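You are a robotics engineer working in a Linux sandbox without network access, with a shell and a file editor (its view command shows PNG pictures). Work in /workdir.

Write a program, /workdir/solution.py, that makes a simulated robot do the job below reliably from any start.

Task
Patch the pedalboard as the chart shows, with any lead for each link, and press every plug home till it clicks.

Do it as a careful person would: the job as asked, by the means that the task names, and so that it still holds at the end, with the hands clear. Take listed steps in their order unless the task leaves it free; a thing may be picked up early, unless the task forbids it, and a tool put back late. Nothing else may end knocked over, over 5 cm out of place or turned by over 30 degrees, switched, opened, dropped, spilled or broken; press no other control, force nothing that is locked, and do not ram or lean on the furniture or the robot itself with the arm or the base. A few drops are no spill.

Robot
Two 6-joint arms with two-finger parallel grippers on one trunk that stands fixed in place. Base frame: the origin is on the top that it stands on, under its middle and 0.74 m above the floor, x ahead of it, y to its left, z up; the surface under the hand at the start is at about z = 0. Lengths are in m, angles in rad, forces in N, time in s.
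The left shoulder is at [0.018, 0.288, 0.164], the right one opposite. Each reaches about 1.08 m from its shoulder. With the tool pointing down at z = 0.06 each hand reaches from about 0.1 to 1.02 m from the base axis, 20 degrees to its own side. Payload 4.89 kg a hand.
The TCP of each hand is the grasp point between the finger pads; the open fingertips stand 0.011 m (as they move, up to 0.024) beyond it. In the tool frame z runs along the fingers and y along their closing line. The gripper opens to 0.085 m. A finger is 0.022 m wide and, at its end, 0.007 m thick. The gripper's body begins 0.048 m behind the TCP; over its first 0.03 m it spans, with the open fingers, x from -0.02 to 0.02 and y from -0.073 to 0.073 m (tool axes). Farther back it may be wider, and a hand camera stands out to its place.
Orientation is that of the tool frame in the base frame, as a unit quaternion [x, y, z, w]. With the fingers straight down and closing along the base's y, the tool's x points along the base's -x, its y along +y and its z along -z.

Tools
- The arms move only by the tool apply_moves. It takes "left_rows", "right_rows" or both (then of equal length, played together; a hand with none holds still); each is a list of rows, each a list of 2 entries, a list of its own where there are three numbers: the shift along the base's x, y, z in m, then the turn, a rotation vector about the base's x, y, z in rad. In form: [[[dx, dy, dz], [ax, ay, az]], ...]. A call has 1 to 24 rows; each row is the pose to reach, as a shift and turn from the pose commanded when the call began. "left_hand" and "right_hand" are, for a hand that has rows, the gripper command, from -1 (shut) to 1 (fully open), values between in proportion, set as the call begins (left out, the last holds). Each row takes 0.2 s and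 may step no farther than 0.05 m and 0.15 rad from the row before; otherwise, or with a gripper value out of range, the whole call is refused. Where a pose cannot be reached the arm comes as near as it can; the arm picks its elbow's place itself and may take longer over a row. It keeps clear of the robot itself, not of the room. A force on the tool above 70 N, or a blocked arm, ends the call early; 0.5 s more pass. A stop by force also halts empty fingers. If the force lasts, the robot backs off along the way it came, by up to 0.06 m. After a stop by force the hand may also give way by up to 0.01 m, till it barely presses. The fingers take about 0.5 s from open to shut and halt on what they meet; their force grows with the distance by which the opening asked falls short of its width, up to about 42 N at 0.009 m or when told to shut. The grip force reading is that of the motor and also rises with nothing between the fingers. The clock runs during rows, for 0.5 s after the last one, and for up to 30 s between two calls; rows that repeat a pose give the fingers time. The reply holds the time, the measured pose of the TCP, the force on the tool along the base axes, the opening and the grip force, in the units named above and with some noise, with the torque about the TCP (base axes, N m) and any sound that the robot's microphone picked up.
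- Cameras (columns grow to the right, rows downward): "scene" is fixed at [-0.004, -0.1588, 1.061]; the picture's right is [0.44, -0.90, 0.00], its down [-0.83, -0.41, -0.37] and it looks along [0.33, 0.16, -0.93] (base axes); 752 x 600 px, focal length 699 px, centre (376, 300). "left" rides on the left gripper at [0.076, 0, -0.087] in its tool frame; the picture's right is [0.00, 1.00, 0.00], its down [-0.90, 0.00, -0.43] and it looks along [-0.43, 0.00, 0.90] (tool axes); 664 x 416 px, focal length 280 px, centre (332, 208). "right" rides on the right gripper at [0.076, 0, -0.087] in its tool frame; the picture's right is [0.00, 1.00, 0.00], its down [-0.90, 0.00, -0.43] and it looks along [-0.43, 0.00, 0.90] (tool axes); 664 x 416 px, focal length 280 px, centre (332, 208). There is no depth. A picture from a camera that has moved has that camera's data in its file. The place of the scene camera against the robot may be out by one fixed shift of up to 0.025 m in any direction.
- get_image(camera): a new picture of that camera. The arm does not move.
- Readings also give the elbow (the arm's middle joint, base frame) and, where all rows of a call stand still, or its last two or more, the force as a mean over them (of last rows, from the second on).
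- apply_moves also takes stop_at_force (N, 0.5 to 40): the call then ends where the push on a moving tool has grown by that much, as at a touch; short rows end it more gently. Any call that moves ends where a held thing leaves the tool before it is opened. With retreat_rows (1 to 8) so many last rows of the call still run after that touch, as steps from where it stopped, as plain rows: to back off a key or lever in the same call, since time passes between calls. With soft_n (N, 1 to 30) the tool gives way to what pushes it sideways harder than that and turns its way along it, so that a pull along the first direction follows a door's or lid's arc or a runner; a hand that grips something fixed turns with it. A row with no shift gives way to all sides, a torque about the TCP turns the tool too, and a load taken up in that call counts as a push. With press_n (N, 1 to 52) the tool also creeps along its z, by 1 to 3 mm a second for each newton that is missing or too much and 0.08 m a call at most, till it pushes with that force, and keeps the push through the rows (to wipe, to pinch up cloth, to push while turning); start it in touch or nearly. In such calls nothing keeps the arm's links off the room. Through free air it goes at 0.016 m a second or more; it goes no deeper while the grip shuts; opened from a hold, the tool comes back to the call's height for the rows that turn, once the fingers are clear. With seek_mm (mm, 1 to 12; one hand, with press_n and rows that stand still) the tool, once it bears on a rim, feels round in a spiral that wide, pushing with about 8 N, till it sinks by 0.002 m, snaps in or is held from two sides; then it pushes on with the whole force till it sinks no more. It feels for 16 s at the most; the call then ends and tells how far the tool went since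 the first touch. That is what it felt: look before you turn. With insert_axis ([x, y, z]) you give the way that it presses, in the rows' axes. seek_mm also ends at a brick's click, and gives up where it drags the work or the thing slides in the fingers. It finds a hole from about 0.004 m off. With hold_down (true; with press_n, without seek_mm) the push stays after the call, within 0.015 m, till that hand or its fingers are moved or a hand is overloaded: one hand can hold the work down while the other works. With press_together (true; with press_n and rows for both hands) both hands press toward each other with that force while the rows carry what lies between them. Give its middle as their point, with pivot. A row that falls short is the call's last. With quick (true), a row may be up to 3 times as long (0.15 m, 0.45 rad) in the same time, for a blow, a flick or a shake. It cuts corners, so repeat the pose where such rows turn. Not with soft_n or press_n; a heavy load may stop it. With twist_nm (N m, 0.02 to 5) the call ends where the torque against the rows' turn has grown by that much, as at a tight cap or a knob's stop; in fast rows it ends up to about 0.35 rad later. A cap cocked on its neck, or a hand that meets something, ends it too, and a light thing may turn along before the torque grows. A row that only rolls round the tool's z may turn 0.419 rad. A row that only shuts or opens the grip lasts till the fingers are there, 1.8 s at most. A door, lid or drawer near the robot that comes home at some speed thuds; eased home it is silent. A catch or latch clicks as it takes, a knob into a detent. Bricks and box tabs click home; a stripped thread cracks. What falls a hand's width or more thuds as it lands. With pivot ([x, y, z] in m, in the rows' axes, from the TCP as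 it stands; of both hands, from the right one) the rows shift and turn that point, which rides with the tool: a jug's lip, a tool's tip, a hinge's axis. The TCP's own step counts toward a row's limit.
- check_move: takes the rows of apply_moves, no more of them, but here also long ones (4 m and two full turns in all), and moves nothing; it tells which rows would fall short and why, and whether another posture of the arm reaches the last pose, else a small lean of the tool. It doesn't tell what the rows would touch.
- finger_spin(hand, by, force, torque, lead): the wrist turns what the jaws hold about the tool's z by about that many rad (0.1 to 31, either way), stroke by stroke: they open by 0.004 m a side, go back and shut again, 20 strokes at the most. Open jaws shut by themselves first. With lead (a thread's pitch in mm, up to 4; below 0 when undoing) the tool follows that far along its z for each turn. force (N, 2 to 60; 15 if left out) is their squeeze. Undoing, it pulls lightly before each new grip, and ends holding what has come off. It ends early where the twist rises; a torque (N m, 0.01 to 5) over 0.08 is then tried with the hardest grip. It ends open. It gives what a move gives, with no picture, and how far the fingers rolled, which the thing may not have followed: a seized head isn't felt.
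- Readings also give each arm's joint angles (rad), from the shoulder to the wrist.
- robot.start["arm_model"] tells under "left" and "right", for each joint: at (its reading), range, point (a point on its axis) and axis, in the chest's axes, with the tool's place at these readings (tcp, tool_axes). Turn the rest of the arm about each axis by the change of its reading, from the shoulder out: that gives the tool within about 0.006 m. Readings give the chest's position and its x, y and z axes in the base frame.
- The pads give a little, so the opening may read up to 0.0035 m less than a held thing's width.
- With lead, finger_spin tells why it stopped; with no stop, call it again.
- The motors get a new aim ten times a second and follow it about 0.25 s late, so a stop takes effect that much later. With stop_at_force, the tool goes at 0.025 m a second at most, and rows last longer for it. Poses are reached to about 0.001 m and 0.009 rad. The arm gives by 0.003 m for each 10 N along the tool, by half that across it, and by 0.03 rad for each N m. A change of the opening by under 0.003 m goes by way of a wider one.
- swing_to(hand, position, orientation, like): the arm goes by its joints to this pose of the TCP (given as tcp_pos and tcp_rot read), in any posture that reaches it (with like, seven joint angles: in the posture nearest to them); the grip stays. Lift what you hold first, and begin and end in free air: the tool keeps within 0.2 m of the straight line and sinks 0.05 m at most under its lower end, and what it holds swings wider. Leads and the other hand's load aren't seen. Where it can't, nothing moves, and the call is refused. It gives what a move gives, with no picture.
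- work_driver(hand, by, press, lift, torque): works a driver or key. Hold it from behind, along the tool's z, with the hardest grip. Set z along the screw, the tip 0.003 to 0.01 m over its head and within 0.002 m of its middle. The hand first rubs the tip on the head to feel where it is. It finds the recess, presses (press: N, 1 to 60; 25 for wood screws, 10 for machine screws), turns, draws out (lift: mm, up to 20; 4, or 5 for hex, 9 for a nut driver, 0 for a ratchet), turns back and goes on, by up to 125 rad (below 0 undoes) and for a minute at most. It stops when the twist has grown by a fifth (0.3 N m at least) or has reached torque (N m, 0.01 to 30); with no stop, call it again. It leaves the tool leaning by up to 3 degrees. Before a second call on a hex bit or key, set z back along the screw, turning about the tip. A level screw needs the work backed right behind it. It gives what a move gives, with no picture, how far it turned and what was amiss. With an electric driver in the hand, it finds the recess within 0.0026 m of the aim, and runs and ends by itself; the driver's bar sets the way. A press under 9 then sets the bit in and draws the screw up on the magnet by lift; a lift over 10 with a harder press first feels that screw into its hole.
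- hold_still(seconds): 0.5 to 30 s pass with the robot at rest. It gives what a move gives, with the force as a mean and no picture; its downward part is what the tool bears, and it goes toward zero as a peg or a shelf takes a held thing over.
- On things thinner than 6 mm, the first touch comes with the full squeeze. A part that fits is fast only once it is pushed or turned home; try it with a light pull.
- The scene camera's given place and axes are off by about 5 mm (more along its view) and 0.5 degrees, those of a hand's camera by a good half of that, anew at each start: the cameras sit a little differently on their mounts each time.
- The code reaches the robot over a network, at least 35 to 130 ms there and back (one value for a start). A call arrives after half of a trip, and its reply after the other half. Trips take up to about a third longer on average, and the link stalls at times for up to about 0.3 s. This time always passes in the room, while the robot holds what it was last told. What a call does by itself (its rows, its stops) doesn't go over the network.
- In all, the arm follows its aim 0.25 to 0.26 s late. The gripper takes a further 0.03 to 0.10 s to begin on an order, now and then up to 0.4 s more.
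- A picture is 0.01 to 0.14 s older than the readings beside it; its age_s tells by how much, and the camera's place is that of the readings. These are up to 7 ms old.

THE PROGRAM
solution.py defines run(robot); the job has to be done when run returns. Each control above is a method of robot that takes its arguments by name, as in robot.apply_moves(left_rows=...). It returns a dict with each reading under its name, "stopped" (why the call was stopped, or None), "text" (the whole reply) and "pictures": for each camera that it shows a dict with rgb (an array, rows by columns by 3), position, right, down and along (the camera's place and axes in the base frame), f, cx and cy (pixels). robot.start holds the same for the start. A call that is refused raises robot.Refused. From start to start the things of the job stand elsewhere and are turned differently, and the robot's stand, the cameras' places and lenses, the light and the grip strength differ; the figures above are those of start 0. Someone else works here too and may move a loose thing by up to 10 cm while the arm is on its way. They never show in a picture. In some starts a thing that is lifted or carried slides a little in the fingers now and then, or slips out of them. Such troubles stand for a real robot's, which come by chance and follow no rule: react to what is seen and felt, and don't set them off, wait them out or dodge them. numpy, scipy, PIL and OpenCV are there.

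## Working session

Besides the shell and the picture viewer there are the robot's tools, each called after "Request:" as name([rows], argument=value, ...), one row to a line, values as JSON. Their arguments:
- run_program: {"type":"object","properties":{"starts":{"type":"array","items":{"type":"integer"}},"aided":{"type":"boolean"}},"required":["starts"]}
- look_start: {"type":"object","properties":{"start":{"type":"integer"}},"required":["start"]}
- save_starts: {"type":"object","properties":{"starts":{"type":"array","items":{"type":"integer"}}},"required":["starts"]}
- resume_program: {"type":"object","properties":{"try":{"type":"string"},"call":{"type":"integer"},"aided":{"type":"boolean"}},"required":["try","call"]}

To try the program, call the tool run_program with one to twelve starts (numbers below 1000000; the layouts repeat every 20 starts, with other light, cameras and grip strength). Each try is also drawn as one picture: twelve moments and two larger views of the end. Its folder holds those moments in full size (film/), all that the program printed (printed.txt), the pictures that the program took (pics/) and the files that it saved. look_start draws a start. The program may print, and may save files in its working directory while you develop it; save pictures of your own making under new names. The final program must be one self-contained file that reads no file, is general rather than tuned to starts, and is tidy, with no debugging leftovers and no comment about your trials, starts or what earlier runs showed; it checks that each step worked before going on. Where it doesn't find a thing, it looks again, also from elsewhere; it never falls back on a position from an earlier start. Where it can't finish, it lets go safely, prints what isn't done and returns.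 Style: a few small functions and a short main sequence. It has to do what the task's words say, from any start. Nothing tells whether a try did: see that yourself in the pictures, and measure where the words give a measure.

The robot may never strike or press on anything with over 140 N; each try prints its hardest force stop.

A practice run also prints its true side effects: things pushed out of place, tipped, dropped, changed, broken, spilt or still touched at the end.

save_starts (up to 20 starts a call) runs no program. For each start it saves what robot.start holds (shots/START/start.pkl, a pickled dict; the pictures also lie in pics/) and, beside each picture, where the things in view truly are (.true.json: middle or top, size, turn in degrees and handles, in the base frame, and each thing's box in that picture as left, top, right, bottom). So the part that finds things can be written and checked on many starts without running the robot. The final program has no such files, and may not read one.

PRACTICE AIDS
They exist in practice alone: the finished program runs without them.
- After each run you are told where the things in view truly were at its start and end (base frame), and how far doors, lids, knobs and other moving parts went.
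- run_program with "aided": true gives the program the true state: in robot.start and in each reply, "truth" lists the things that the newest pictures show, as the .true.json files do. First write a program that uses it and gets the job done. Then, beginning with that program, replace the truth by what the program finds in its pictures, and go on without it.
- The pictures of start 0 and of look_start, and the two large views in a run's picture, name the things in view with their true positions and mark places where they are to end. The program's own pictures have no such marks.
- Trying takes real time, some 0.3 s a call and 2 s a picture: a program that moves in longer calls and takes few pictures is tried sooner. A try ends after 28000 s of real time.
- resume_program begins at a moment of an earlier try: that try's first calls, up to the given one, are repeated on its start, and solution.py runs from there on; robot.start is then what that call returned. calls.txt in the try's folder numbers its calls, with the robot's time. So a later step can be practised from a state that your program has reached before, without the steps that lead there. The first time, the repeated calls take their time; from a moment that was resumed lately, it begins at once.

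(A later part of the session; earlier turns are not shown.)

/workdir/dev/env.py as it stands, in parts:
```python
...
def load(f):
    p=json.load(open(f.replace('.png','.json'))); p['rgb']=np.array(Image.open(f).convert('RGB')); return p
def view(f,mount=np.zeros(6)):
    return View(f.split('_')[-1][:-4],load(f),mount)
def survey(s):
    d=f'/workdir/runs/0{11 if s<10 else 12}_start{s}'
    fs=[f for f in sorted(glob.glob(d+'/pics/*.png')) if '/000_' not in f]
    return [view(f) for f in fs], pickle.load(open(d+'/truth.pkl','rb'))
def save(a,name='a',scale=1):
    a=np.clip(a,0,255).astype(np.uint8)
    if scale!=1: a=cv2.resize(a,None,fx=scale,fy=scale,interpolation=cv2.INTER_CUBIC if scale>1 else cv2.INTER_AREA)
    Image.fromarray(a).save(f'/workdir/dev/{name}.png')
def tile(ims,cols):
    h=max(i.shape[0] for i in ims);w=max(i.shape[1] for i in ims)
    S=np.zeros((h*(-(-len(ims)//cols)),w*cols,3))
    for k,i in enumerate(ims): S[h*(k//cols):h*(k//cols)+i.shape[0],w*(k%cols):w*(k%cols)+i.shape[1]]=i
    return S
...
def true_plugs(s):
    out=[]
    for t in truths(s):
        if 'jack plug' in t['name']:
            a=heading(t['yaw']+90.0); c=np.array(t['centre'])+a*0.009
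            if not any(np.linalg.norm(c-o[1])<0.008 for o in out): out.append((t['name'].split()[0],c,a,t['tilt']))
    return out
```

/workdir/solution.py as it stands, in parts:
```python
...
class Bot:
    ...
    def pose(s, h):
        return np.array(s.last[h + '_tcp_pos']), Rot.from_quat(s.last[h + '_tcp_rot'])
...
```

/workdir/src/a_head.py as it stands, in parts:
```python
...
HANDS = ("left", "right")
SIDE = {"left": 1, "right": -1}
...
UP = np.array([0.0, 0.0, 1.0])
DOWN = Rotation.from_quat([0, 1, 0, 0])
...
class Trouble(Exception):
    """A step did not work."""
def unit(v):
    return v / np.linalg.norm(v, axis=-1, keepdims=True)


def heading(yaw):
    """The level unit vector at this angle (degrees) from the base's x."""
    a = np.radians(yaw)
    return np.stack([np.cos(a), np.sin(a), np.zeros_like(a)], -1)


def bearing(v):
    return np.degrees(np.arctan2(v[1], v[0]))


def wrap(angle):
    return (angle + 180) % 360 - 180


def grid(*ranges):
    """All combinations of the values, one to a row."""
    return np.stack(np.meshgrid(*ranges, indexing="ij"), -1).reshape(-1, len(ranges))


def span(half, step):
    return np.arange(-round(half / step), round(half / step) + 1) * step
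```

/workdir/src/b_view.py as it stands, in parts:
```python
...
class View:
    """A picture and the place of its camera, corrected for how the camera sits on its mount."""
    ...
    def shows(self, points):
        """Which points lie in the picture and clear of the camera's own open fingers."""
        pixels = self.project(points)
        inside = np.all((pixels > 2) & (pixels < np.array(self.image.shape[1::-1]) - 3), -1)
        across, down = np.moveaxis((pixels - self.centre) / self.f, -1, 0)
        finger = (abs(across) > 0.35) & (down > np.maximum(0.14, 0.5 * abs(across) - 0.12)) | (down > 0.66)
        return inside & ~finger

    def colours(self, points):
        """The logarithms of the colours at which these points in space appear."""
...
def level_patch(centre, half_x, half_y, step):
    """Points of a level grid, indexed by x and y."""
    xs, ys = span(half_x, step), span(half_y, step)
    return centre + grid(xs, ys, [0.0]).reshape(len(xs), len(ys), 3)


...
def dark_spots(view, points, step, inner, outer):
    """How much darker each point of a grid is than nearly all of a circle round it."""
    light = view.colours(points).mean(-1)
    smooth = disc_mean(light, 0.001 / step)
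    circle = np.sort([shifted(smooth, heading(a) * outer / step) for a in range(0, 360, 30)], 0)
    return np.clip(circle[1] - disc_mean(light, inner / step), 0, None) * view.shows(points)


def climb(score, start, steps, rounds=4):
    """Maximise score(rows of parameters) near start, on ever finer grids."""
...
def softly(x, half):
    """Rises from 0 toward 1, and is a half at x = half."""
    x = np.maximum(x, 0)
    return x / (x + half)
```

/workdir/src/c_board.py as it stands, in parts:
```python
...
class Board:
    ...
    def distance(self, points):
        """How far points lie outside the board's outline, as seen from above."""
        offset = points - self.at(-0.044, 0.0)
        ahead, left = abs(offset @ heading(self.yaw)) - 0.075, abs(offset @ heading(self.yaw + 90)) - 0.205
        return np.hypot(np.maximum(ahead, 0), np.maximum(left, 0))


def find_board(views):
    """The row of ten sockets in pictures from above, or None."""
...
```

```bash
cd /workdir; cat > src/d_plug.py <<'E'
# ---------------------------------------------------------------- plugs

@dataclass
class Plug:
    middle: np.ndarray  # of the barrel
    axis: np.ndarray  # from the tip toward the cord
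    score: float = 0.0

    def at(self, along):
        return self.middle + np.multiply.outer(along, self.axis)


class Sampler:
    """Reads a picture at places (mm along, mm across) on many supposed plugs at once."""

    def __init__(self, view, middles, axes):
        self.view, self.middles, self.axes = view, middles, axes
        self.across = unit(np.cross(axes, middles - view.place))

    def __call__(self, along, across):
        a, b = grid(np.atleast_1d(along), np.atleast_1d(across)).T / 1000
        points = self.middles[:, None] + a[:, None] * self.axes[:, None] + b[:, None] * self.across[:, None]
        return self.view.colours(points).reshape(len(points), np.size(along), np.size(across), 3)


def unlike(a, b):
    return np.linalg.norm(a - b, axis=-1)


def plug_score(view, middles, axes):
    """How much the picture shows a smooth barrel between a black boot and a thin shaft, from 0 to 1."""
    read = Sampler(view, middles, axes)
    along = [-8, -3, 2, 7, 12]
    core = read(along, [-3, 0, 3])
    rough = unlike(core, core.mean(1, keepdims=True)).mean((1, 2))
    sides = softly(np.maximum(unlike(read(along, [-5, 5]), read(along, [-9, 9])),
                              unlike(read(along, [-4, 4]), read(along, [-7.5, 7.5]))), 0.25).mean(1).prod(1) ** 0.5
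    black = read([18.5, 21.5, 24.5], 0).mean(-1)[..., 0]
    beside = read([19, 22, 25], [-7.5, 7.5]).mean(-1).min(2)
    ends = np.stack([read(13, 0).max(-1)[:, 0, 0] - read(18.5, 0).max(-1)[:, 0, 0],
                     read(31, 0).max(-1)[:, 0, 0] - read(24.5, 0).max(-1)[:, 0, 0]], 1)
    boot = softly(np.concatenate([beside - black, ends], 1), 0.5).mean(1)
    stations = [-22, -28, -34, -40]
    shaft = softly(unlike(read(stations, [-1, 1]), read(stations, [-4.5, 4.5])), 0.25).mean((1, 2))
    return (sides * boot * (0.3 + 0.7 * shaft) * (1 - softly(rough, 0.25))) ** 0.5


def lying_plugs(view, centre, half_x, half_y, height=0.007):
    """The plugs that lie level at this height in a patch of the picture, the clearest first."""
    step = 0.0015
    points = level_patch(np.r_[centre[:2], height], half_x, half_y, step)
    spots = dark_spots(view, points, step, 0.002, 0.0095).astype(np.float32)
    peaks = (spots == cv2.dilate(spots, np.ones((7, 7)))) & (spots > 0.15)
    plugs = []

    def score(p):
        return plug_score(view, np.c_[p[:, :2], np.full(len(p), height)], heading(p[:, 2]))

    for boot in points[peaks][np.argsort(-spots[peaks])[:80]]:
        yaw, back = grid(span(180, 6), [0.019, 0.022, 0.025]).T
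        guesses = np.c_[(boot - back[:, None] * heading(yaw))[:, :2], yaw]
        scores = score(guesses)
        if scores.max() > 0.2:
            p, top = climb(score, guesses[scores.argmax()], [0.001, 0.001, 3], 3)
            plugs.append(Plug(np.r_[p[:2], height], heading(p[2]), top))
    return distinct([plug for plug in plugs if view.shows(plug.at(np.array([-0.04, 0.03]))).all()])


def distinct(plugs):
    """The best of the plugs found at each place, the clearest first."""
    kept = []
    for plug in sorted(plugs, key=lambda plug: -plug.score):
        if all(np.linalg.norm(plug.middle - other.middle) > 0.012 for other in kept):
            kept.append(plug)
    return kept


E
cat > dev/t5.py <<'E'
exec(open('/workdir/dev/env.py').read())
ims=[];allf=[]
for s in range(20):
    vs,tr=survey(s); P=true_plugs(s)
    tb=[t for T in tr for t in T if 'pedalboard' in t['name']][0]
    yaw=tb['yaw']+90; b=Board(np.array(tb['centre'])+heading(yaw)*0.044,yaw)
    t0=time.process_time()
    found=[]
    for v in vs:
        for p in lying_plugs(v,np.array([0.28,v.place[1]]),0.33,0.45):
            p.v=v; found.append(p)
    found=[p for p in distinct(found) if b.distance(p.middle)>0]
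    sc=[];used=set()
    for col,c,a,_ in sorted(P,key=lambda p:-p[1][1]):
        m=[(i,p) for i,p in enumerate(found) if np.linalg.norm(p.middle-c)<0.024 and abs(p.axis@a)>0.95]
        sc.append(col[0]+('%.2f'%m[0][1].score+('R' if m[0][1].axis@a<0 else ' ') if m else '---- ')); used|={i for i,_ in m}
    fp=[p for i,p in enumerate(found) if i not in used]
    allf+=fp
    print('%2d'%s,' '.join(sc),'| fp',' '.join('%.2f'%p.score for p in fp[:4]),'t %.1f'%(time.process_time()-t0))
for p in sorted(allf,key=lambda p:-p.score)[:20]:
    n=np.cross(UP,p.axis)
    S,T=np.meshgrid(np.arange(0.045,-0.055,-0.0005),np.arange(0.025,-0.025,-0.0005),indexing='ij')
    ims.append(np.exp(p.v.colours(p.middle+S[...,None]*p.axis+T[...,None]*n))-15)
save(tile(ims,10))
E
export OMP_NUM_THREADS=1 OPENBLAS_NUM_THREADS=1; python dev/t5.py
```

```text
 0 y0.59  y0.60  r0.62  r0.63  p0.57  p0.58  g0.61  g0.56  p0.55  p0.54  | fp 0.55 0.55 0.51 0.50 t 13.4
 1 y0.65  y0.67  r0.65  r0.61  p0.63  p0.63  g0.61  g0.62  p0.65  p0.65  | fp 0.56 0.56 0.55 0.55 t 14.0
 2 r0.65  r0.61  y0.63  y0.62  g0.59  p0.63  g0.58  p0.64  p0.60  p0.61  | fp 0.53 0.51 0.48 0.46 t 12.5
 3 r0.65  r0.66  y0.60  y0.59  p0.58  p0.60  p0.61  g0.57  p0.59  g0.60  | fp 0.55 0.50 0.50 0.50 t 13.2
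 4 r0.63  r0.64  y0.63  y0.63  p0.61  p0.62  g0.66  g0.60  p0.58  p0.64  | fp 0.54 0.51 0.49 0.49 t 13.2
 5 r0.66  r0.67  y0.65  y0.64  p0.64  p0.66  g0.56  g0.61  p0.63  p0.61  | fp 0.56 0.52 0.52 0.49 t 13.1
 6 r0.62  r0.62  y0.65  y0.63  g0.59  p0.61  g0.61  p0.57  p0.64  p0.64  | fp 0.55 0.54 0.51 0.49 t 13.3
 7 r0.57  r0.57  y0.56  y0.56  g0.61  g0.59  p0.66  p0.65  p0.63  p0.62  | fp 0.55 0.51 0.49 0.49 t 13.7
 8 r0.62  r0.62  y0.62  y0.62  p0.60  p0.60  g0.60  g0.61  p0.61  p0.61  | fp 0.51 0.49 0.49 0.48 t 14.5
 9 r0.64  r0.61  y0.56  y0.55  p0.51  p0.49  g0.55  g0.49  p0.60  p0.58  | fp 0.51 0.51 0.49 0.48 t 18.6
10 r0.62  r0.63  y0.64  y0.65  p0.63  p0.61  g0.61  g0.63  p0.63  p0.62  | fp 0.47 0.47 0.46 0.46 t 20.0
11 r0.58  r0.61  y0.61  y0.57  p0.59  p0.55  g0.60  g0.58  p0.63  p0.61  | fp 0.59 0.56 0.54 0.53 t 17.8
12 r0.64  r0.68  y0.63  y0.65  p0.58R p0.63R g0.60R g0.56R p0.62  p0.62  | fp 0.54 0.54 0.49 0.48 t 15.3
13 r0.67  r0.65  y0.60  y0.65  p0.62  p0.64  g0.60  g0.57  p0.62  p0.62  | fp 0.58 0.55 0.54 0.53 t 13.8
14 r0.63  r0.64  y0.55  y0.56  p0.59  p0.60  g0.58  p0.63  g0.59  p0.63  | fp 0.52 0.51 0.49 0.49 t 13.3
15 r0.64  r0.64  y0.60  y0.62  p0.61  p0.61  g0.60  g0.60  p0.58  p0.61  | fp 0.48 0.47 0.47 0.46 t 11.5
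16 y0.62  r0.62  r0.64  y0.59  p0.59  p0.60  g0.56  g0.60  p0.66  p0.64  | fp 0.49 0.47 0.47 0.46 t 13.2
17 r0.70  r0.69  y0.65  y0.65  p0.69  p0.67  g0.61  g0.62  p0.64  p0.64  | fp 0.47 0.47 0.46 0.46 t 12.8
18 r0.61  r0.61  y0.60  y0.59  p0.58  p0.59  g0.57  g0.55  p0.61  p0.61  | fp 0.56 0.55 0.53 0.51 t 13.1
19 r0.62  r0.60  y0.61  y0.60  p0.62  p0.62  g0.60  g0.60  p0.64  p0.67  | fp 0.48 0.48 0.47 0.47 t 16.2
```

View /workdir/dev/a.png

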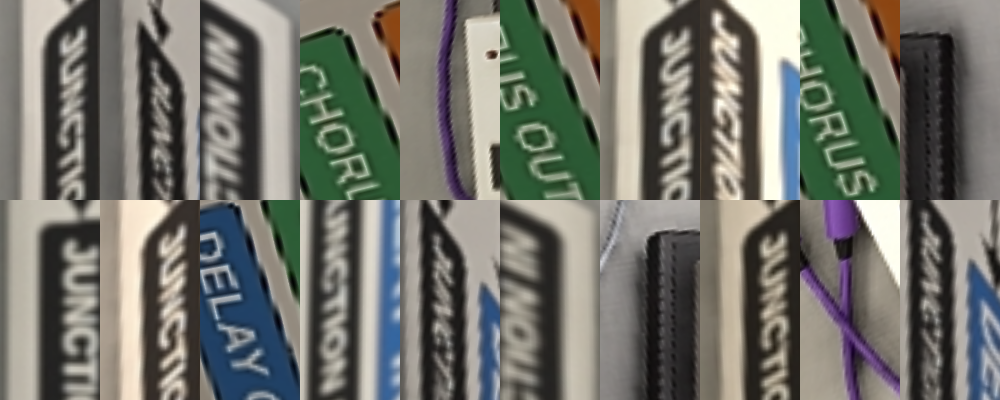

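```bash
cd /workdir; cat > dev/t6.py <<'E'
exec(open('/workdir/dev/env.py').read())
C=[]
for s in range(20):
    vs,tr=survey(s); P=true_plugs(s)
    for k,v in enumerate(vs):
        for p in lying_plugs(v,np.array([0.28,v.place[1]]),0.33,0.45):
            m=[col for col,c,a,_ in P if np.linalg.norm(p.middle-c)<0.024 and abs(p.axis@a)>0.95]
            C.append((s,k,p.middle,p.axis,p.score,m[0] if m else None))
pickle.dump(C,open('dev/cands.pkl','wb'))
E
export OMP_NUM_THREADS=1 OPENBLAS_NUM_THREADS=1; python dev/t6.py
cat > dev/t7.py <<'E'
exec(open('/workdir/dev/env.py').read())
C=pickle.load(open('dev/cands.pkl','rb'))
V={s:survey(s)[0] for s in range(20)}
def feats(view,m,a):
    read=Sampler(view,m,a); F={}
    along=[-8,-3,2,7,12]
    core=read(along,[-3,0,3])
    F['rough']=unlike(core,core.mean(1,keepdims=True)).mean((1,2))
    F['sides']=np.maximum(unlike(read(along,[-5,5]),read(along,[-9,9])),unlike(read(along,[-4,4]),read(along,[-7.5,7.5]))).mean(1).min(1)
    black=read([18.5,21.5,24.5],0).mean(-1)[...,0]
    F['beside']=(read([19,22,25],[-7.5,7.5]).mean(-1).min(2)-black).mean(1)
    F['end1']=read(12,0).max(-1)[:,0,0]-read(20,0).max(-1)[:,0,0]
    F['end2']=read(32,0).max(-1)[:,0,0]-read(24,0).max(-1)[:,0,0]
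    st=[-22,-28,-34,-40]
    F['shaft']=unlike(read(st,[-1,1]),read(st,[-4.5,4.5])).mean(1).min(1)
    bg=read(np.arange(-50,35,7),[-12,12]).reshape(len(m),-1,3)
    med=np.median(bg,1,keepdims=True)
    F['bg']=np.median(unlike(bg,med),1)
    F['band']=read([-12,-14,-16],0).mean(-1).max((1,2))-core.mean((1,2,3))
    F['dark']=(med.mean(-1)-black).mean(1)
    F['neck']=unlike(read([-24,-30,-36,22,26],[-7,7]).reshape(len(m),-1,3),med).mean(1)
    F['tip']=unlike(read([-53],[0]).reshape(len(m),-1,3),med).mean(1)
    F['chroma']=np.ptp(read(st,0).mean((1,2))-med[:,0],axis=-1)
    return F
X=[];Y=[]
for s,k,m,a,sc,col in C:
    F=feats(V[s][k],m[None],a[None]); X.append([f[0] for f in F.values()]); Y.append(col is not None and sc>0.42)
X=np.array(X);Y=np.array(Y); G=np.array([c[5]=='grey' for c in C])&Y
print(Y.sum(),(~Y).sum())
for i,n in enumerate(F): print('%7s'%n,'true',np.percentile(X[Y,i],[1,5,25,50,75,95,99]).round(2),'grey',np.percentile(X[G,i],[5,50,95]).round(2),'false',np.percentile(X[~Y,i],[5,25,50,75,95]).round(2))
pickle.dump((X,Y,list(F)),open('dev/feats.pkl','wb'))
print([ (c[5],round(bearing(c[3]))) for c in C if c[0]==12 and c[5]])
E
python dev/t7.py
```

```text
487 6011
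  rough true [0.01 0.01 0.02 0.03 0.04 0.06 0.14] grey [0.01 0.02 0.04] false [0.03 0.06 0.09 0.16 0.33]
  sides true [0.22 0.31 0.41 0.52 0.67 1.02 1.12] grey [0.22 0.37 0.5 ] false [0.05 0.15 0.31 0.52 1.06]
 beside true [0.66 0.79 0.94 1.07 1.26 1.51 1.74] grey [0.79 1.11 1.52] false [0.22 0.42 0.6  0.86 1.27]
   end1 true [0.33 1.16 1.34 1.47 1.64 1.87 1.98] grey [1.13 1.36 1.73] false [-0.02  0.17  0.44  0.89  1.62]
   end2 true [0.53 0.75 0.99 1.16 1.35 1.57 1.67] grey [0.72 1.09 1.43] false [0.03 0.29 0.56 1.01 1.59]
  shaft true [0.23 0.3  0.47 0.66 0.86 1.1  1.33] grey [0.27 0.68 1.1 ] false [0.1  0.27 0.42 0.63 0.99]
     bg true [0.04 0.05 0.07 0.09 0.11 0.16 0.2 ] grey [0.06 0.09 0.18] false [0.03 0.12 0.33 0.6  0.93]
   band true [-0.04  0.01  0.27  0.45  0.64  0.93  1.13] grey [-0.01  0.3   0.58] false [-0.41 -0.1   0.02  0.1   0.38]
   dark true [0.8  0.97 1.12 1.25 1.44 1.67 1.88] grey [0.96 1.27 1.71] false [-0.    0.46  0.71  0.99  1.49]
   neck true [0.09 0.11 0.14 0.19 0.27 0.37 0.5 ] grey [0.11 0.21 0.42] false [0.12 0.33 0.56 0.86 1.22]
    tip true [0.01 0.02 0.07 0.13 0.18 0.29 0.77] grey [0.01 0.1  0.26] false [0.06 0.33 0.79 1.3  2.36]
 chroma true [0.01 0.01 0.03 0.05 0.08 0.14 0.22] grey [0.01 0.05 0.14] false [0.01 0.04 0.15 0.36 0.75]
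[('red', 17), ('yellow', 38), ('yellow', 35), ('red', 17), ('red', 24), ('yellow', -134), ('pink', -36), ('pink', -36), ('purple', -24), ('purple', 17), ('grey', 18), ('grey', -10), ('purple', -168), ('grey', -167), ('grey', 164), ('pink', 140), ('pink', 156), ('red', 15), ('yellow', 38), ('red', 16), ('red', 11), ('yellow', -140), ('purple', 16), ('yellow', 38), ('purple', -14), ('purple', -151), ('yellow', -145), ('yellow', -145), ('pink', -35), ('pink', -35), ('grey', -10), ('purple', 16), ('purple', -23), ('yellow', -134), ('pink', 150), ('pink', 150), ('grey', -176)]
```

```bash
cd /workdir; python - <<'E'
import re
s=open('src/d_plug.py').read()
a=s.index('def plug_score'); b=s.index('def lying_plugs')
s=s[:a]+'''def plug_score(view, middles, axes):
    """How much the picture shows a smooth barrel between a black boot and a thin shaft, from 0 to 1."""
    read = Sampler(view, middles, axes)
    barrel, boot, shaft = [-8, -3, 2, 7, 12], [19, 22, 25], [-22, -28, -34, -40]
    core = read(barrel, [-3, 0, 3])
    rough = unlike(core, core.mean(1, keepdims=True)).mean((1, 2))
    sides = np.maximum(unlike(read(barrel, [-5, 5]), read(barrel, [-9, 9])),
                       unlike(read(barrel, [-4, 4]), read(barrel, [-7.5, 7.5]))).mean(1).min(1)
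    black = read(boot, 0).mean(-1)[..., 0]
    beside = (read(boot, [-7.5, 7.5]).mean(-1).min(2) - black).mean(1)
    ends = read([13, 31], 0).max(-1)[..., 0] - read([19, 25], 0).max(-1)[..., 0]
    thin = unlike(read(shaft, [-1, 1]), read(shaft, [-4.5, 4.5])).mean(1).min(1)
    around = read([-52, -38, -31, -24, 22, 28], [-8, 8]).reshape(len(middles), -1, 3)
    busy = unlike(around, np.median(around, 1, keepdims=True)).mean(1)
    return (softly(sides, 0.1) * softly(beside, 0.25) * softly(ends, 0.25).prod(1) * softly(thin, 0.06)
            / (1 + (rough / 0.12) ** 2) / (1 + (busy / 0.6) ** 2)) ** 0.5


'''+s[b:]
s=s.replace("if scores.max() > 0.2:","if scores.max() > 0.25:").replace("(spots > 0.15)","(spots > 0.3)").replace("[:80]","[:50]")
open('src/d_plug.py','w').write(s)
E
export OMP_NUM_THREADS=1 OPENBLAS_NUM_THREADS=1; python dev/t5.py
```

```text
 0 y0.63  y0.64  r0.60  r0.64  p0.58  p0.59  g0.62  g0.61  p0.61  p0.58  | fp 0.45 0.43 0.41 0.41 t 4.7
 1 y0.69  y0.71  r0.62  r0.65  p0.66  p0.66  g0.65  g0.66  p0.68  p0.67  | fp 0.61 0.55 0.54 0.52 t 7.0
 2 r0.63  r0.64  y0.68  y0.65  g0.64  p0.63  g0.62  p0.63  p0.64  p0.64  | fp 0.51 0.48 0.43 0.42 t 5.9
 3 r0.64  r0.67  y0.64  y0.64  p0.58  p0.61  p0.61  g0.59  p0.62  g0.60  | fp 0.51 0.50 0.50 0.45 t 5.4
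 4 r0.63  r0.64  y0.69  y0.64  p0.62  p0.61  g0.62  g0.64  p0.65  p0.66  | fp 0.52 0.43 0.42 0.42 t 5.3
 5 r0.69  r0.69  y0.70  y0.68  p0.63  p0.65  g0.60  g0.63  p0.63  p0.62  | fp 0.56 0.48 0.48 0.46 t 4.7
 6 r0.60  r0.62  y0.69  y0.68  g0.66  p0.58  g0.64  p0.46  p0.69  p0.68  | fp 0.54 0.53 0.47 0.46 t 6.3
 7 r0.59  r0.58  y0.61  y0.59  g0.68  g0.64  p0.70  p0.71  p0.68  p0.68  | fp 0.48 0.48 0.46 0.45 t 5.6
 8 r0.63  r0.63  y0.65  y0.65  p0.64  p0.62  g0.66  g0.65  p0.65  p0.65  | fp 0.52 0.48 0.42 0.40 t 6.4
 9 r0.63  r0.58  y0.59  y0.61  p0.56  p0.55  g0.57  g0.56  p0.60  p0.60  | fp 0.47 0.42 0.40 0.39 t 5.8
10 r0.65  r0.67  y0.68  y0.67  p0.65  p0.61  g0.64  g0.66  p0.69  p0.66  | fp 0.53 0.46 0.43 0.42 t 6.2
11 r0.61  r0.61  y0.58  y0.59  p0.61  p0.61  g0.59  g0.55  p0.65  p0.62  | fp 0.54 0.50 0.49 0.49 t 3.8
12 r0.59  r0.66  y0.69  y0.70  p0.57R p0.62R g0.64R g0.61R p0.65  p0.65  | fp 0.54 0.48 0.43 0.41 t 4.9
13 r0.66  r0.63  y0.65  y0.67  p0.63  p0.66  g0.62  g0.61  p0.69  p0.65  | fp 0.54 0.48 0.46 0.46 t 5.8
14 r0.62  r0.64  y0.60  y0.62  p0.60  p0.59  g0.60  p0.64  g0.60  p0.64  | fp 0.52 0.48 0.46 0.46 t 4.1
15 r0.67  r0.65  y0.64  y0.65  p0.63  p0.63  g0.65  g0.62  p0.63  p0.65  | fp 0.46 0.44 0.43 0.41 t 4.4
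16 y0.60  r0.60  r0.64  y0.64  p0.61  p0.61  g0.59  g0.61  p0.65  p0.63  | fp 0.56 0.49 0.49 0.48 t 4.5
17 r0.70  r0.70  y0.69  y0.68  p0.71  p0.68  g0.68  g0.69  p0.68  p0.69  | fp 0.50 0.42 0.42 0.38 t 4.7
18 r0.62  r0.64  y0.61  y0.62  p0.61  p0.63  g0.60  g0.60  p0.63  p0.62  | fp 0.53 0.47 0.46 0.46 t 4.1
19 r0.59  r0.64  y0.64  y0.61  p0.65  p0.65  g0.66  g0.65  p0.66  p0.67  | fp 0.57 0.46 0.44 0.37 t 4.5
```

View /workdir/dev/a.png

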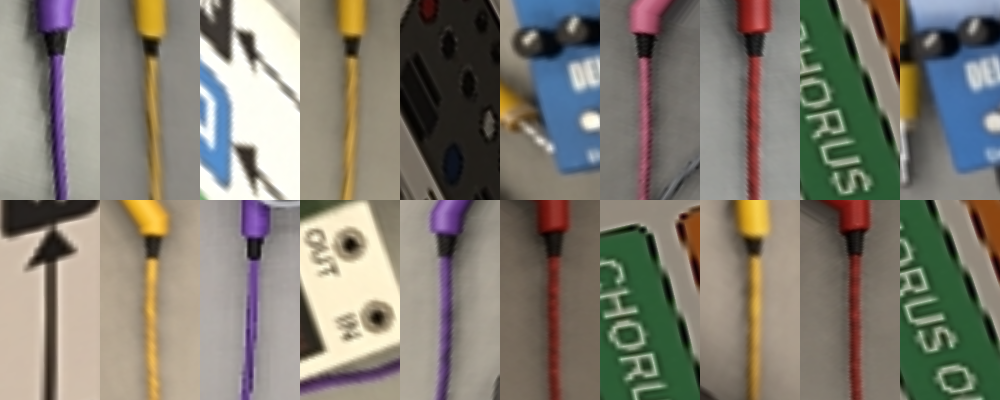

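```bash
cd /workdir; python - <<'E'
s=open('src/d_plug.py').read()
s=s.replace('''    around = read(''','''    metal = unlike(read([-12, -14, -16, -19, -23], 0), core[:, :, 1:2].mean(1, keepdims=True)).max((1, 2))
    around = read(''')
s=s.replace("* softly(thin, 0.06)\n","* softly(thin, 0.06) * softly(metal, 0.1)\n")
s=s.replace('''    rough = unlike(core, core.mean(1, keepdims=True)).mean((1, 2))
''','''    rough = unlike(core, core.mean(1, keepdims=True)).mean((1, 2)) + 0.3 * unlike(core[:, :, 1], core.mean(2)).mean(1)
''')
s=s.replace("np.linalg.norm(plug.middle - other.middle) > 0.012","unlike(plug.at(0.022), other.at(0.022)) > 0.014")
open('src/d_plug.py','w').write(s)
E
export OMP_NUM_THREADS=1 OPENBLAS_NUM_THREADS=1; python dev/t5.py
```

```text
 0 y0.53  y0.55  r0.56  r0.56  p0.52  p0.52  g0.56  g0.53  p0.51  p0.51  | fp 0.38 0.38 0.36 0.35 t 4.3
 1 y0.61  y0.63  r0.55  r0.58  p0.59  p0.60  g0.55  g0.57  p0.62  p0.61  | fp 0.49 0.48 0.47 0.46 t 6.2
 2 r0.57  r0.58  y0.62  y0.57  g0.58  p0.56  g0.55  p0.58  p0.56  p0.55  | fp 0.41 0.38 0.38 0.35 t 4.8
 3 r0.58  r0.57  y0.55  y0.55  p0.52  p0.53  p0.56  g0.55  p0.54  g0.53  | fp 0.47 0.42 0.39 0.39 t 3.8
 4 r0.54  r0.54  y0.62  y0.58  p0.55  p0.54  g0.56  g0.55  p0.56  p0.60  | fp 0.50 0.39 0.38 0.32 t 4.0
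 5 r0.59  r0.62  y0.65  y0.62  p0.57  p0.58  g0.52  g0.56  p0.54  p0.56  | fp 0.46 0.45 0.44 0.43 t 3.9
 6 r0.58  r0.58  y0.61  y0.60  g0.60  p0.52  g0.59  p----  p0.65  p0.64  | fp 0.39 0.39 0.39 0.36 t 4.3
 7 r0.50  r0.50  y0.54  y0.53  g0.62  g0.57  p0.63  p0.64  p0.63  p0.60  | fp 0.40 0.40 0.39 0.38 t 3.7
 8 r0.55  r0.53  y0.57  y0.59  p0.56  p0.55  g0.58  g0.57  p0.59  p0.60  | fp 0.35 0.35 0.33 0.32 t 5.1
 9 r0.54  r0.48  y0.49  y0.50  p0.50  p0.47  g0.47  g0.46  p0.54  p0.51  | fp 0.45 0.40 0.40 0.36 t 4.9
10 r0.57  r0.59  y0.60  y0.60  p0.59  p0.56  g0.58  g0.60  p0.60  p0.62  | fp 0.39 0.36 0.34 0.34 t 5.6
11 r0.45  r0.48  y0.55  y0.50  p0.51  p0.52  g0.51  g0.50  p0.56  p0.54  | fp 0.45 0.43 0.42 0.38 t 4.4
12 r0.54  r0.60  y0.62  y0.64  p0.52R p0.55R g0.57R g0.51R p0.55  p0.56  | fp 0.45 0.35 0.27 t 5.7
13 r0.59  r0.49  y0.57  y0.59  p0.53  p0.54  g0.57  g0.57  p0.64  p0.60  | fp 0.47 0.44 0.42 0.38 t 6.0
14 r0.56  r0.59  y0.54  y0.57  p0.54  p0.54  g0.52  p0.58  g0.54  p0.56  | fp 0.35 0.34 0.34 0.33 t 3.3
15 r0.60  r0.59  y0.57  y0.57  p0.55  p0.55  g0.56  g0.55  p0.56  p0.59  | fp 0.40 0.39 0.36 0.35 t 4.3
16 y0.54  r0.53  r0.58  y0.58  p0.55  p0.53  g0.52  g0.54  p0.59  p0.57  | fp 0.45 0.38 0.37 0.34 t 4.5
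17 r0.66  r0.65  y0.64  y0.63  p0.59  p0.60  g0.63  g0.64  p0.63  p0.63  | fp 0.41 0.36 0.31 0.29 t 4.8
18 r0.53  r0.55  y0.55  y0.55  p0.51  p0.53  g0.52  g0.49  p0.56  p0.55  | fp 0.45 0.37 0.33 0.32 t 3.6
19 r0.53  r0.58  y0.53  y0.51  p0.57  p0.55  g0.58  g0.57  p0.59  p0.62  | fp 0.32 0.32 0.30 0.30 t 3.8
```

```bash
cd /workdir; cat > src/f_rig.py <<'E'
# ---------------------------------------------------------------- the robot

@dataclass
class Pose:
    """A place of the TCP; the tool points down, leaning by `lean` toward the heading `yaw` (degrees)."""
    place: np.ndarray
    yaw: float = 0.0
    lean: float = 0.0

    @property
    def turn(self):
        return Rotation.from_euler("yz", [-self.lean, self.yaw], degrees=True) * DOWN

    def moved(self, shift):
        return Pose(self.place + shift, self.yaw, self.lean)


def sided(hand, x, y, z, yaw=0.0, lean=0.0):
    """A pose of the left hand, mirrored for the right one."""
    return Pose(np.array([x, SIDE[hand] * y, z]), SIDE[hand] * yaw, lean)


class Rig:
    """The robot's calls, with the poses last commanded and the cameras' mounts."""

    def __init__(self, robot):
        self.robot = robot
        self.reading = robot.start
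        self.mounts = {hand: np.zeros(6) for hand in HANDS}
        self.pose, self.turn = {}, {}
        for hand in HANDS:
            self.resync(hand)

    def measured(self, hand):
        return np.array(self.reading[hand + "_tcp_pos"]), Rotation.from_quat(self.reading[hand + "_tcp_rot"])

    def gap(self, hand):
        return self.reading[hand + "_finger_gap"]

    def force(self, hand):
        return np.array(self.reading[hand + "_ft_force"])

    def resync(self, hand):
        place, self.turn[hand] = self.measured(hand)
        _, across, along = self.turn[hand].as_matrix().T
        last = self.pose[hand].yaw if hand in self.pose else 0.0
        yaw = last + wrap(bearing(across) - 90 - last)
        self.pose[hand] = Pose(place, yaw, np.degrees(np.arctan2(along @ heading(yaw), -along[2])))

    def look(self, hand):
        return View(hand, self.robot.get_image(camera=hand)["pictures"][hand], self.mounts[hand])

    def rows(self, hand, poses):
        place, back = self.pose[hand].place, self.turn[hand].inv()
        return [[(pose.place - place).tolist(), (pose.turn * back).as_rotvec().tolist()] for pose in poses]

    def between(self, hand, goal, shares):
        start = self.pose[hand]
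        return [Pose(start.place + (goal.place - start.place) * s, start.yaw + (goal.yaw - start.yaw) * s,
                     start.lean + (goal.lean - start.lean) * s) for s in shares]

    def steps(self, hand, goal, pace):
        start = self.pose[hand]
        turn = np.hypot(goal.yaw - start.yaw, goal.lean - start.lean)
        return int(max(unlike(goal.place, start.place) / pace, turn / 7.5)) + 1

    def move(self, goals, pace=0.045, calm=False, **options):
        """Move hands straight to their goals, `pace` a row at most. A calm move leaves a hanging lead at rest.

        Tells whether the move ran to its end without a stop.
        """
        count = max(self.steps(hand, goal, pace) for hand, goal in goals.items())
        speeds = np.convolve(np.ones(count), SWAY_FILTER if calm else [1.0])
        if len(speeds) > 24 or count > 20:
            half = {hand: self.between(hand, goal, [0.5])[0] for hand, goal in goals.items()}
            return self.move(half, pace, calm, **options) and self.move(goals, pace, calm, **options)
        shares = np.cumsum(speeds) / speeds.sum()
        rows = {hand + "_rows": self.rows(hand, self.between(hand, goal, shares)) for hand, goal in goals.items()}
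        self.reading = self.robot.apply_moves(**rows, **options)
        stopped = bool(self.reading["stopped"])
        for hand, goal in goals.items():
            place, turn = self.measured(hand)
            self.pose[hand], self.turn[hand] = goal, goal.turn
            if stopped or unlike(place, goal.place) > 0.003 or (turn * goal.turn.inv()).magnitude() > 0.03:
                self.resync(hand)
        return not stopped

    def go(self, goals, pace=0.045, calm=False):
        """A move through free air, which has to arrive."""
        if not self.move(goals, pace, calm):
            raise Trouble("a move was stopped: %s" % self.reading["stopped"])
        for hand, goal in goals.items():
            now = self.pose[hand]
            if unlike(now.place, goal.place) > 0.012 or abs(now.yaw - goal.yaw) + abs(now.lean - goal.lean) > 6:
                raise Trouble("the %s hand fell short of its goal" % hand)

    def grip(self, gaps, rows=4):
        """Set the openings of the hands named; 0 is the hardest grip."""
        orders = {hand + "_hand": gap / OPEN * 2 - 1 for hand, gap in gaps.items()}
        still = {hand + "_rows": [[[0, 0, 0], [0, 0, 0]]] * rows for hand in gaps}
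        self.reading = self.robot.apply_moves(**orders, **still)

    def wait(self, seconds):
        self.reading = self.robot.hold_still(seconds=seconds)


def both(*where):
    return {hand: sided(hand, *where) for hand in HANDS}


E
cat >> src/a_head.py <<'E'
OPEN = 0.085
SWAY_FILTER = np.convolve(np.ones(6), np.ones(6))  # a hanging lead sways to and fro in six rows


E
cat > src/g_survey.py <<'E'
# ---------------------------------------------------------------- looking round

def look_from(rig, goals):
    rig.go(goals)
    return [rig.look(hand) for hand in goals]


def close_views(rig, board):
    """Pictures of the sockets from several sides, which tell how the cameras sit on their mounts."""
    views = []
    for yaw, lean, ahead, height in [(0, 0, 0.02, 0.17), (-55, 0, 0.01, 0.1), (0, 25, -0.01, 0.1), (55, 0, 0.01, 0.1), (0, -12, 0.02, 0.16)]:
        views += look_from(rig, {hand: Pose(board.at(ahead, SIDE[hand] * 0.135) + height * UP, board.yaw + SIDE[hand] * yaw, lean)
                                 for hand in HANDS})
    return views


E
cat > dev/hook.py <<'E'
# ---- dev hooks
import pickle, time, json
np.set_printoptions(precision=4, suppress=True, linewidth=170)
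class Spy:
    def __init__(s, robot):
        s.r=robot; s.start=robot.start; s.Refused=robot.Refused; s.n=0; s.f=open('log.txt','w'); s.truth=robot.start.get('truth'); s.pics=[]; s.t=0; s.t0=time.time(); s.last=robot.start
    def __getattr__(s,name):
        fn=getattr(s.r,name)
        def call(**k):
            r=fn(**k); s.n+=1; s.t=r.get('time',s.t)
            if 'truth' in r: s.truth=r['truth']
            if 'left_tcp_pos' in r: s.last=r
            if name=='get_image':
                s.pics.append(dict(n=s.n,cam=k['camera'],tag=DEBUG.get('tag'),truth=r.get('truth'),read={a:b for a,b in s.last.items() if a.startswith(('left_','right_'))}))
                s.log('pic',k['camera'],DEBUG.get('tag'))
            else:
                extra=[l for l in r['text'].split('\n') if not l.startswith(('left_','right_','chest','time','left joints','right joints'))]
                hs=[h for h in HANDS if h+'_rows' in k]
                s.log(name,{a:(len(b) if a.endswith('rows') else b) for a,b in k.items()},r.get('stopped') or '',extra or '',
                      *[ '| %s %s F%s g%.4f'%(h[0],np.array(r[h+'_tcp_pos']),r[h+'_ft_force'],r[h+'_finger_gap']) for h in hs if h+'_tcp_pos' in r])
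            return r
        return call
    def log(s,*a):
        print(s.n,'t%.1f'%s.t,'r%d'%(time.time()-s.t0),*a,file=s.f,flush=True)
    def done(s):
        pickle.dump(s.pics,open('pics.pkl','wb'))
E
cat > dev/e2.py <<'E'
def run(robot):
    robot=Spy(robot); rig=Rig(robot)
    try:
        rig.go({h:Pose(np.r_[rig.pose[h].place[:2],0.42]) for h in HANDS})
        views=look_from(rig,both(0.42,0.38,0.38,0,-15))
        views+=look_from(rig,both(0.33,0.16,0.40,0,10))
        views+=look_from(rig,both(0.22,0.16,0.36,0,-20))
        board=find_board(views[2:])
        views+=close_views(rig,board)
    finally: robot.done()
E
cat > dev/mk.sh <<'E'
cd /workdir; cat src/[a-x]_*.py dev/hook.py "$@" > solution.py; python -m py_compile solution.py
E
sh dev/mk.sh dev/e2.py
```

```text
(no output)
```

Request:
run_program(starts=[2,8,9,11,14,16], aided=true)

```text
start 2: the program ran to its end; ended at 20 s after 25 calls; force stops 0; side effects: none; picture: runs/013_start2/film.png
truly, at the start (base frame, m): red patch lead middle [0.307, 0.384, 0.003]; red jack plug middle [0.221, 0.469, 0.007], turned -124.0 degrees; red jack plug middle [0.196, 0.433, 0.007], turned -124.0 degrees; yellow patch lead middle [0.311, 0.3, 0.003]; purple patch lead middle [0.526, -0.154, 0.003]; purple jack plug middle [0.405, -0.157, 0.007], turned -78.0 degrees; purple jack plug middle [0.414, -0.2, 0.007], turned -78.0 degrees; grey patch lead middle [0.364, -0.136, 0.003]; grey jack plug middle [0.243, -0.156, 0.007], turned -72.0 degrees; grey jack plug middle [0.26, -0.197, 0.007], turned -68.0 degrees; pink patch lead middle [0.523, -0.337, 0.003]; pink jack plug middle [0.402, -0.351, 0.007], turned -73.0 degrees; pink jack plug middle [0.415, -0.393, 0.007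], turned -73.0 degrees; patch chart middle [0.655, 0.2, 0.133], turned -88.0 degrees; pedalboard middle [0.402, 0.094, 0.039], turned -83.0 degrees; valve shield middle [0.47, 0.526, 0.029], turned -90.0 degrees
truly, at the end (base frame, m): red patch lead middle [0.307, 0.384, 0.003]; red jack plug middle [0.221, 0.469, 0.007], turned -124.0 degrees; red jack plug middle [0.196, 0.433, 0.007], turned -124.0 degrees; yellow patch lead middle [0.311, 0.3, 0.003]; purple patch lead middle [0.526, -0.154, 0.003]; purple jack plug middle [0.405, -0.157, 0.007], turned -78.0 degrees; purple jack plug middle [0.414, -0.2, 0.007], turned -78.0 degrees; grey patch lead middle [0.364, -0.136, 0.003]; grey jack plug middle [0.243, -0.156, 0.007], turned -72.0 degrees; grey jack plug middle [0.26, -0.197, 0.007], turned -68.0 degrees; pink patch lead middle [0.523, -0.337, 0.003]; pink jack plug middle [0.402, -0.351, 0.007], turned -73.0 degrees; pink jack plug middle [0.415, -0.393, 0.007], turned -73.0 degrees; pedalboard middle [0.402, 0.094, 0.039], turned -83.0 degrees; patch chart middle [0.655, 0.2, 0.133], turned -88.0 degrees; valve shield middle [0.47, 0.526, 0.029], turned -90.0 degrees

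start 8: the program ran to its end; ended at 21 s after 25 calls; force stops 0; side effects: none; picture: runs/013_start8/film.png
truly, at the start (base frame, m): red patch lead middle [0.504, 0.5, 0.003]; red jack plug middle [0.385, 0.471, 0.007], turned -63.0 degrees; red jack plug middle [0.405, 0.432, 0.007], turned -63.0 degrees; yellow patch lead middle [0.42, 0.329, 0.003]; yellow jack plug middle [0.308, 0.375, 0.007], turned -102.0 degrees; yellow jack plug middle [0.299, 0.332, 0.007], turned -102.0 degrees; purple patch lead middle [0.335, -0.13, 0.003]; purple jack plug middle [0.215, -0.112, 0.007], turned -90.0 degrees; purple jack plug middle [0.217, -0.156, 0.007], turned -88.0 degrees; grey patch lead middle [0.425, -0.255, 0.003]; grey jack plug middle [0.306, -0.235, 0.007], turned -89.0 degrees; grey jack plug middle [0.307, -0.279, 0.007], turned -89.0 degrees; pink patch lead middle [0.304, -0.365, 0.003]; pink jack plug middle [0.192, -0.318, 0.007], turned -102.0 degrees; pink jack plug middle [0.183, -0.361, 0.007], turned -102.0 degrees; patch chart middle [0.656, 0.173, 0.133], turned -94.0 degrees
truly, at the end (base frame, m): red patch lead middle [0.504, 0.5, 0.003]; red jack plug middle [0.385, 0.471, 0.007], turned -63.0 degrees; red jack plug middle [0.405, 0.432, 0.007], turned -63.0 degrees; yellow patch lead middle [0.42, 0.329, 0.003]; yellow jack plug middle [0.308, 0.375, 0.007], turned -102.0 degrees; yellow jack plug middle [0.299, 0.332, 0.007], turned -102.0 degrees; purple patch lead middle [0.335, -0.13, 0.003]; purple jack plug middle [0.215, -0.112, 0.007], turned -90.0 degrees; purple jack plug middle [0.217, -0.156, 0.007], turned -88.0 degrees; grey patch lead middle [0.425, -0.255, 0.003]; grey jack plug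 middle [0.306, -0.235, 0.007], turned -89.0 degrees; grey jack plug middle [0.307, -0.279, 0.007], turned -89.0 degrees; pink patch lead middle [0.304, -0.365, 0.003]; pink jack plug middle [0.192, -0.318, 0.007], turned -102.0 degrees; pink jack plug middle [0.183, -0.361, 0.007], turned -102.0 degrees; patch chart middle [0.656, 0.173, 0.133], turned -94.0 degrees

start 9: the program ran to its end; ended at 21 s after 25 calls; force stops 0; side effects: none; picture: runs/013_start9/film.png
truly, at the start (base frame, m): red patch lead middle [0.437, 0.316, 0.003]; red jack plug middle [0.318, 0.343, 0.007], turned -92.0 degrees; red jack plug middle [0.316, 0.3, 0.007], turned -92.0 degrees; yellow patch lead middle [0.275, 0.281, 0.003]; purple patch lead middle [0.231, -0.275, 0.003]; purple jack plug middle [0.112, -0.256, 0.007], turned -91.0 degrees; purple jack plug middle [0.112, -0.3, 0.007], turned -91.0 degrees; grey patch lead middle [0.306, -0.37, 0.003]; grey jack plug middle [0.187, -0.351, 0.007], turned -110.0 degrees; pink patch lead middle [0.42, -0.449, 0.003]; pink jack plug middle [0.3, -0.466, 0.007], turned -72.0 degrees; pink jack plug middle [0.314, -0.507, 0.007], turned -72.0 degrees; patch chart middle [0.472, 0.001, 0.133], turned -91.0 degrees; red t-shirt middle [0.318, -0.854, 0.026]; blue polishing cloth middle [0.113, -0.806, 0.015]; pedalboard middle [0.216, -0.012, 0.039], turned -96.0 degrees
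truly, at the end (base frame, m): red patch lead middle [0.437, 0.316, 0.003]; red jack plug middle [0.318, 0.343, 0.007], turned -92.0 degrees; red jack plug middle [0.316, 0.3, 0.007], turned -92.0 degrees; yellow patch lead middle [0.275, 0.281, 0.003]; yellow jack plug middle [0.153, 0.282, 0.007], turned -80.0 degrees; yellow jack plug middle [0.161, 0.239, 0.007], turned -80.0 degrees; purple patch lead middle [0.231, -0.275, 0.003]; purple jack plug middle [0.112, -0.256, 0.007], turned -91.0 degrees; purple jack plug middle [0.112, -0.3, 0.007], turned -91.0 degrees; grey patch lead middle [0.306, -0.37, 0.003]; grey jack plug middle [0.202, -0.309, 0.007], turned -110.0 degrees; grey jack plug middle [0.187, -0.351, 0.007], turned -110.0 degrees; pink patch lead middle [0.42, -0.449, 0.003]; pink jack plug middle [0.3, -0.466, 0.007], turned -72.0 degrees; pink jack plug middle [0.314, -0.507, 0.007], turned -72.0 degrees; pedalboard middle [0.216, -0.012, 0.039], turned -96.0 degrees

start 11: the program ran to its end; ended at 22 s after 25 calls; force stops 0; side effects: none; picture: runs/013_start11/film.png
truly, at the start (base frame, m): red patch lead middle [0.382, 0.332, 0.003]; red jack plug middle [0.263, 0.355, 0.007], turned -90.0 degrees; red jack plug middle [0.263, 0.311, 0.007], turned -90.0 degrees; yellow patch lead middle [0.257, 0.251, 0.003]; yellow jack plug middle [0.137, 0.273, 0.007], turned -90.0 degrees; yellow jack plug middle [0.137, 0.229, 0.007], turned -90.0 degrees; purple patch lead middle [0.228, -0.321, 0.003]; purple jack plug middle [0.119, -0.268, 0.007], turned -106.0 degrees; purple jack plug middle [0.107, -0.31, 0.007], turned -106.0 degrees; grey patch lead middle [0.336, -0.309, 0.004]; grey jack plug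 middle [0.217, -0.331, 0.008], turned -67.0 degrees; grey jack plug middle [0.233, -0.373, 0.007], turned -69.0 degrees; pink patch lead middle [0.306, -0.527, 0.003]; pink jack plug middle [0.202, -0.464, 0.007], turned -111.0 degrees; pink jack plug middle [0.187, -0.505, 0.007], turned -111.0 degrees; patch chart middle [0.561, 0.02, 0.133], turned -91.0 degrees
truly, at the end (base frame, m): red patch lead middle [0.382, 0.332, 0.003]; red jack plug middle [0.263, 0.355, 0.007], turned -90.0 degrees; red jack plug middle [0.263, 0.311, 0.007], turned -90.0 degrees; yellow patch lead middle [0.257, 0.251, 0.003]; yellow jack plug middle [0.137, 0.273, 0.007], turned -90.0 degrees; yellow jack plug middle [0.137, 0.229, 0.007], turned -90.0 degrees; purple patch lead middle [0.228, -0.321, 0.003]; purple jack plug middle [0.119, -0.268, 0.007], turned -106.0 degrees; purple jack plug middle [0.107, -0.31, 0.007], turned -106.0 degrees; grey patch lead middle [0.336, -0.309, 0.004]; grey jack plug middle [0.217, -0.331, 0.008], turned -67.0 degrees; grey jack plug middle [0.233, -0.373, 0.007], turned -69.0 degrees; pink patch lead middle [0.306, -0.527, 0.003]; pink jack plug middle [0.202, -0.464, 0.007], turned -111.0 degrees; pink jack plug middle [0.187, -0.505, 0.007], turned -111.0 degrees; pedalboard middle [0.215, -0.01, 0.039], turned -77.0 degrees

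start 14: the program ran to its end; ended at 22 s after 25 calls; force stops 0; side effects: none; picture: runs/013_start14/film.png
truly, at the start (base frame, m): red patch lead middle [0.327, 0.397, 0.003]; red jack plug middle [0.231, 0.473, 0.007], turned -118.0 degrees; red jack plug middle [0.211, 0.434, 0.007], turned -118.0 degrees; yellow patch lead middle [0.202, 0.216, 0.003]; yellow jack plug middle [0.113, 0.299, 0.007], turned -123.0 degrees; yellow jack plug middle [0.09, 0.262, 0.007], turned -123.0 degrees; purple patch lead middle [0.206, -0.193, 0.003]; purple jack plug middle [0.097, -0.14, 0.007], turned -106.0 degrees; purple jack plug middle [0.085, -0.182, 0.007], turned -106.0 degrees; grey patch lead middle [0.451, -0.311, 0.003]; grey jack plug middle [0.352, -0.242, 0.007], turned -114.0 degrees; grey jack plug middle [0.334, -0.282, 0.007], turned -114.0 degrees; pink patch lead middle [0.186, -0.326, 0.003]; pink jack plug middle [0.097, -0.244, 0.007], turned -122.0 degrees; valve shield middle [0.37, 0.65, 0.029], turned -90.0 degrees; valve shield middle [0.37, 0.588, 0.029], turned -90.0 degrees
truly, at the end (base frame, m): red patch lead middle [0.327, 0.397, 0.003]; red jack plug middle [0.231, 0.473, 0.007], turned -118.0 degrees; red jack plug middle [0.211, 0.434, 0.007], turned -118.0 degrees; yellow patch lead middle [0.202, 0.216, 0.003]; yellow jack plug middle [0.113, 0.299, 0.007], turned -123.0 degrees; yellow jack plug middle [0.09, 0.262, 0.007], turned -123.0 degrees; purple patch lead middle [0.206, -0.193, 0.003]; purple jack plug middle [0.097, -0.14, 0.007], turned -106.0 degrees; purple jack plug middle [0.085, -0.182, 0.007], turned -106.0 degrees; grey patch lead middle [0.451, -0.311, 0.003]; grey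 jack plug middle [0.352, -0.242, 0.007], turned -114.0 degrees; grey jack plug middle [0.334, -0.282, 0.007], turned -114.0 degrees; pink patch lead middle [0.186, -0.326, 0.003]; pink jack plug middle [0.097, -0.244, 0.007], turned -122.0 degrees; pink jack plug middle [0.074, -0.281, 0.007], turned -122.0 degrees; pedalboard middle [0.268, 0.104, 0.039], turned -91.0 degrees

start 16: the program ran to its end; ended at 22 s after 25 calls; force stops 0; side effects: none; picture: runs/013_start16/film.png
truly, at the start (base frame, m): yellow patch lead middle [0.361, 0.305, 0.003]; purple patch lead middle [0.227, -0.198, 0.003]; purple jack plug middle [0.104, -0.188, 0.007], turned -77.0 degrees; purple jack plug middle [0.114, -0.231, 0.007], turned -77.0 degrees; grey patch lead middle [0.295, -0.404, 0.003]; grey jack plug middle [0.197, -0.333, 0.007], turned -117.0 degrees; grey jack plug middle [0.177, -0.372, 0.007], turned -117.0 degrees; pink patch lead middle [0.43, -0.529, 0.003]; pink jack plug middle [0.333, -0.456, 0.007], turned -116.0 degrees; pink jack plug middle [0.313, -0.496, 0.007], turned -116.0 degrees; patch chart middle [0.56, -0.055, 0.133], turned -89.0 degrees; blue polishing cloth middle [0.113, -0.806, 0.015]; red t-shirt middle [0.318, -0.854, 0.026]; pedalboard middle [0.308, -0.001, 0.039], turned -105.0 degrees
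truly, at the end (base frame, m): red patch lead middle [0.216, 0.329, 0.003]; yellow patch lead middle [0.361, 0.305, 0.003]; yellow jack plug middle [0.24, 0.303, 0.007], turned -79.0 degrees; yellow jack plug middle [0.248, 0.26, 0.007], turned -79.0 degrees; purple patch lead middle [0.227, -0.198, 0.003]; purple jack plug middle [0.104, -0.188, 0.007], turned -77.0 degrees; purple jack plug middle [0.114, -0.231, 0.007], turned -77.0 degrees; grey patch lead middle [0.295, -0.404, 0.003]; grey jack plug middle [0.197, -0.333, 0.007], turned -117.0 degrees; grey jack plug middle [0.177, -0.372, 0.007], turned -117.0 degrees; pink patch lead middle [0.43, -0.529, 0.003]; pink jack plug middle [0.333, -0.456, 0.007], turned -116.0 degrees; pink jack plug middle [0.313, -0.496, 0.007], turned -116.0 degrees; pedalboard middle [0.308, -0.001, 0.039], turned -105.0 degrees; patch chart middle [0.56, -0.055, 0.133], turned -89.0 degrees; valve shield middle [0.37, 0.426, 0.029], turned -90.0 degrees
```

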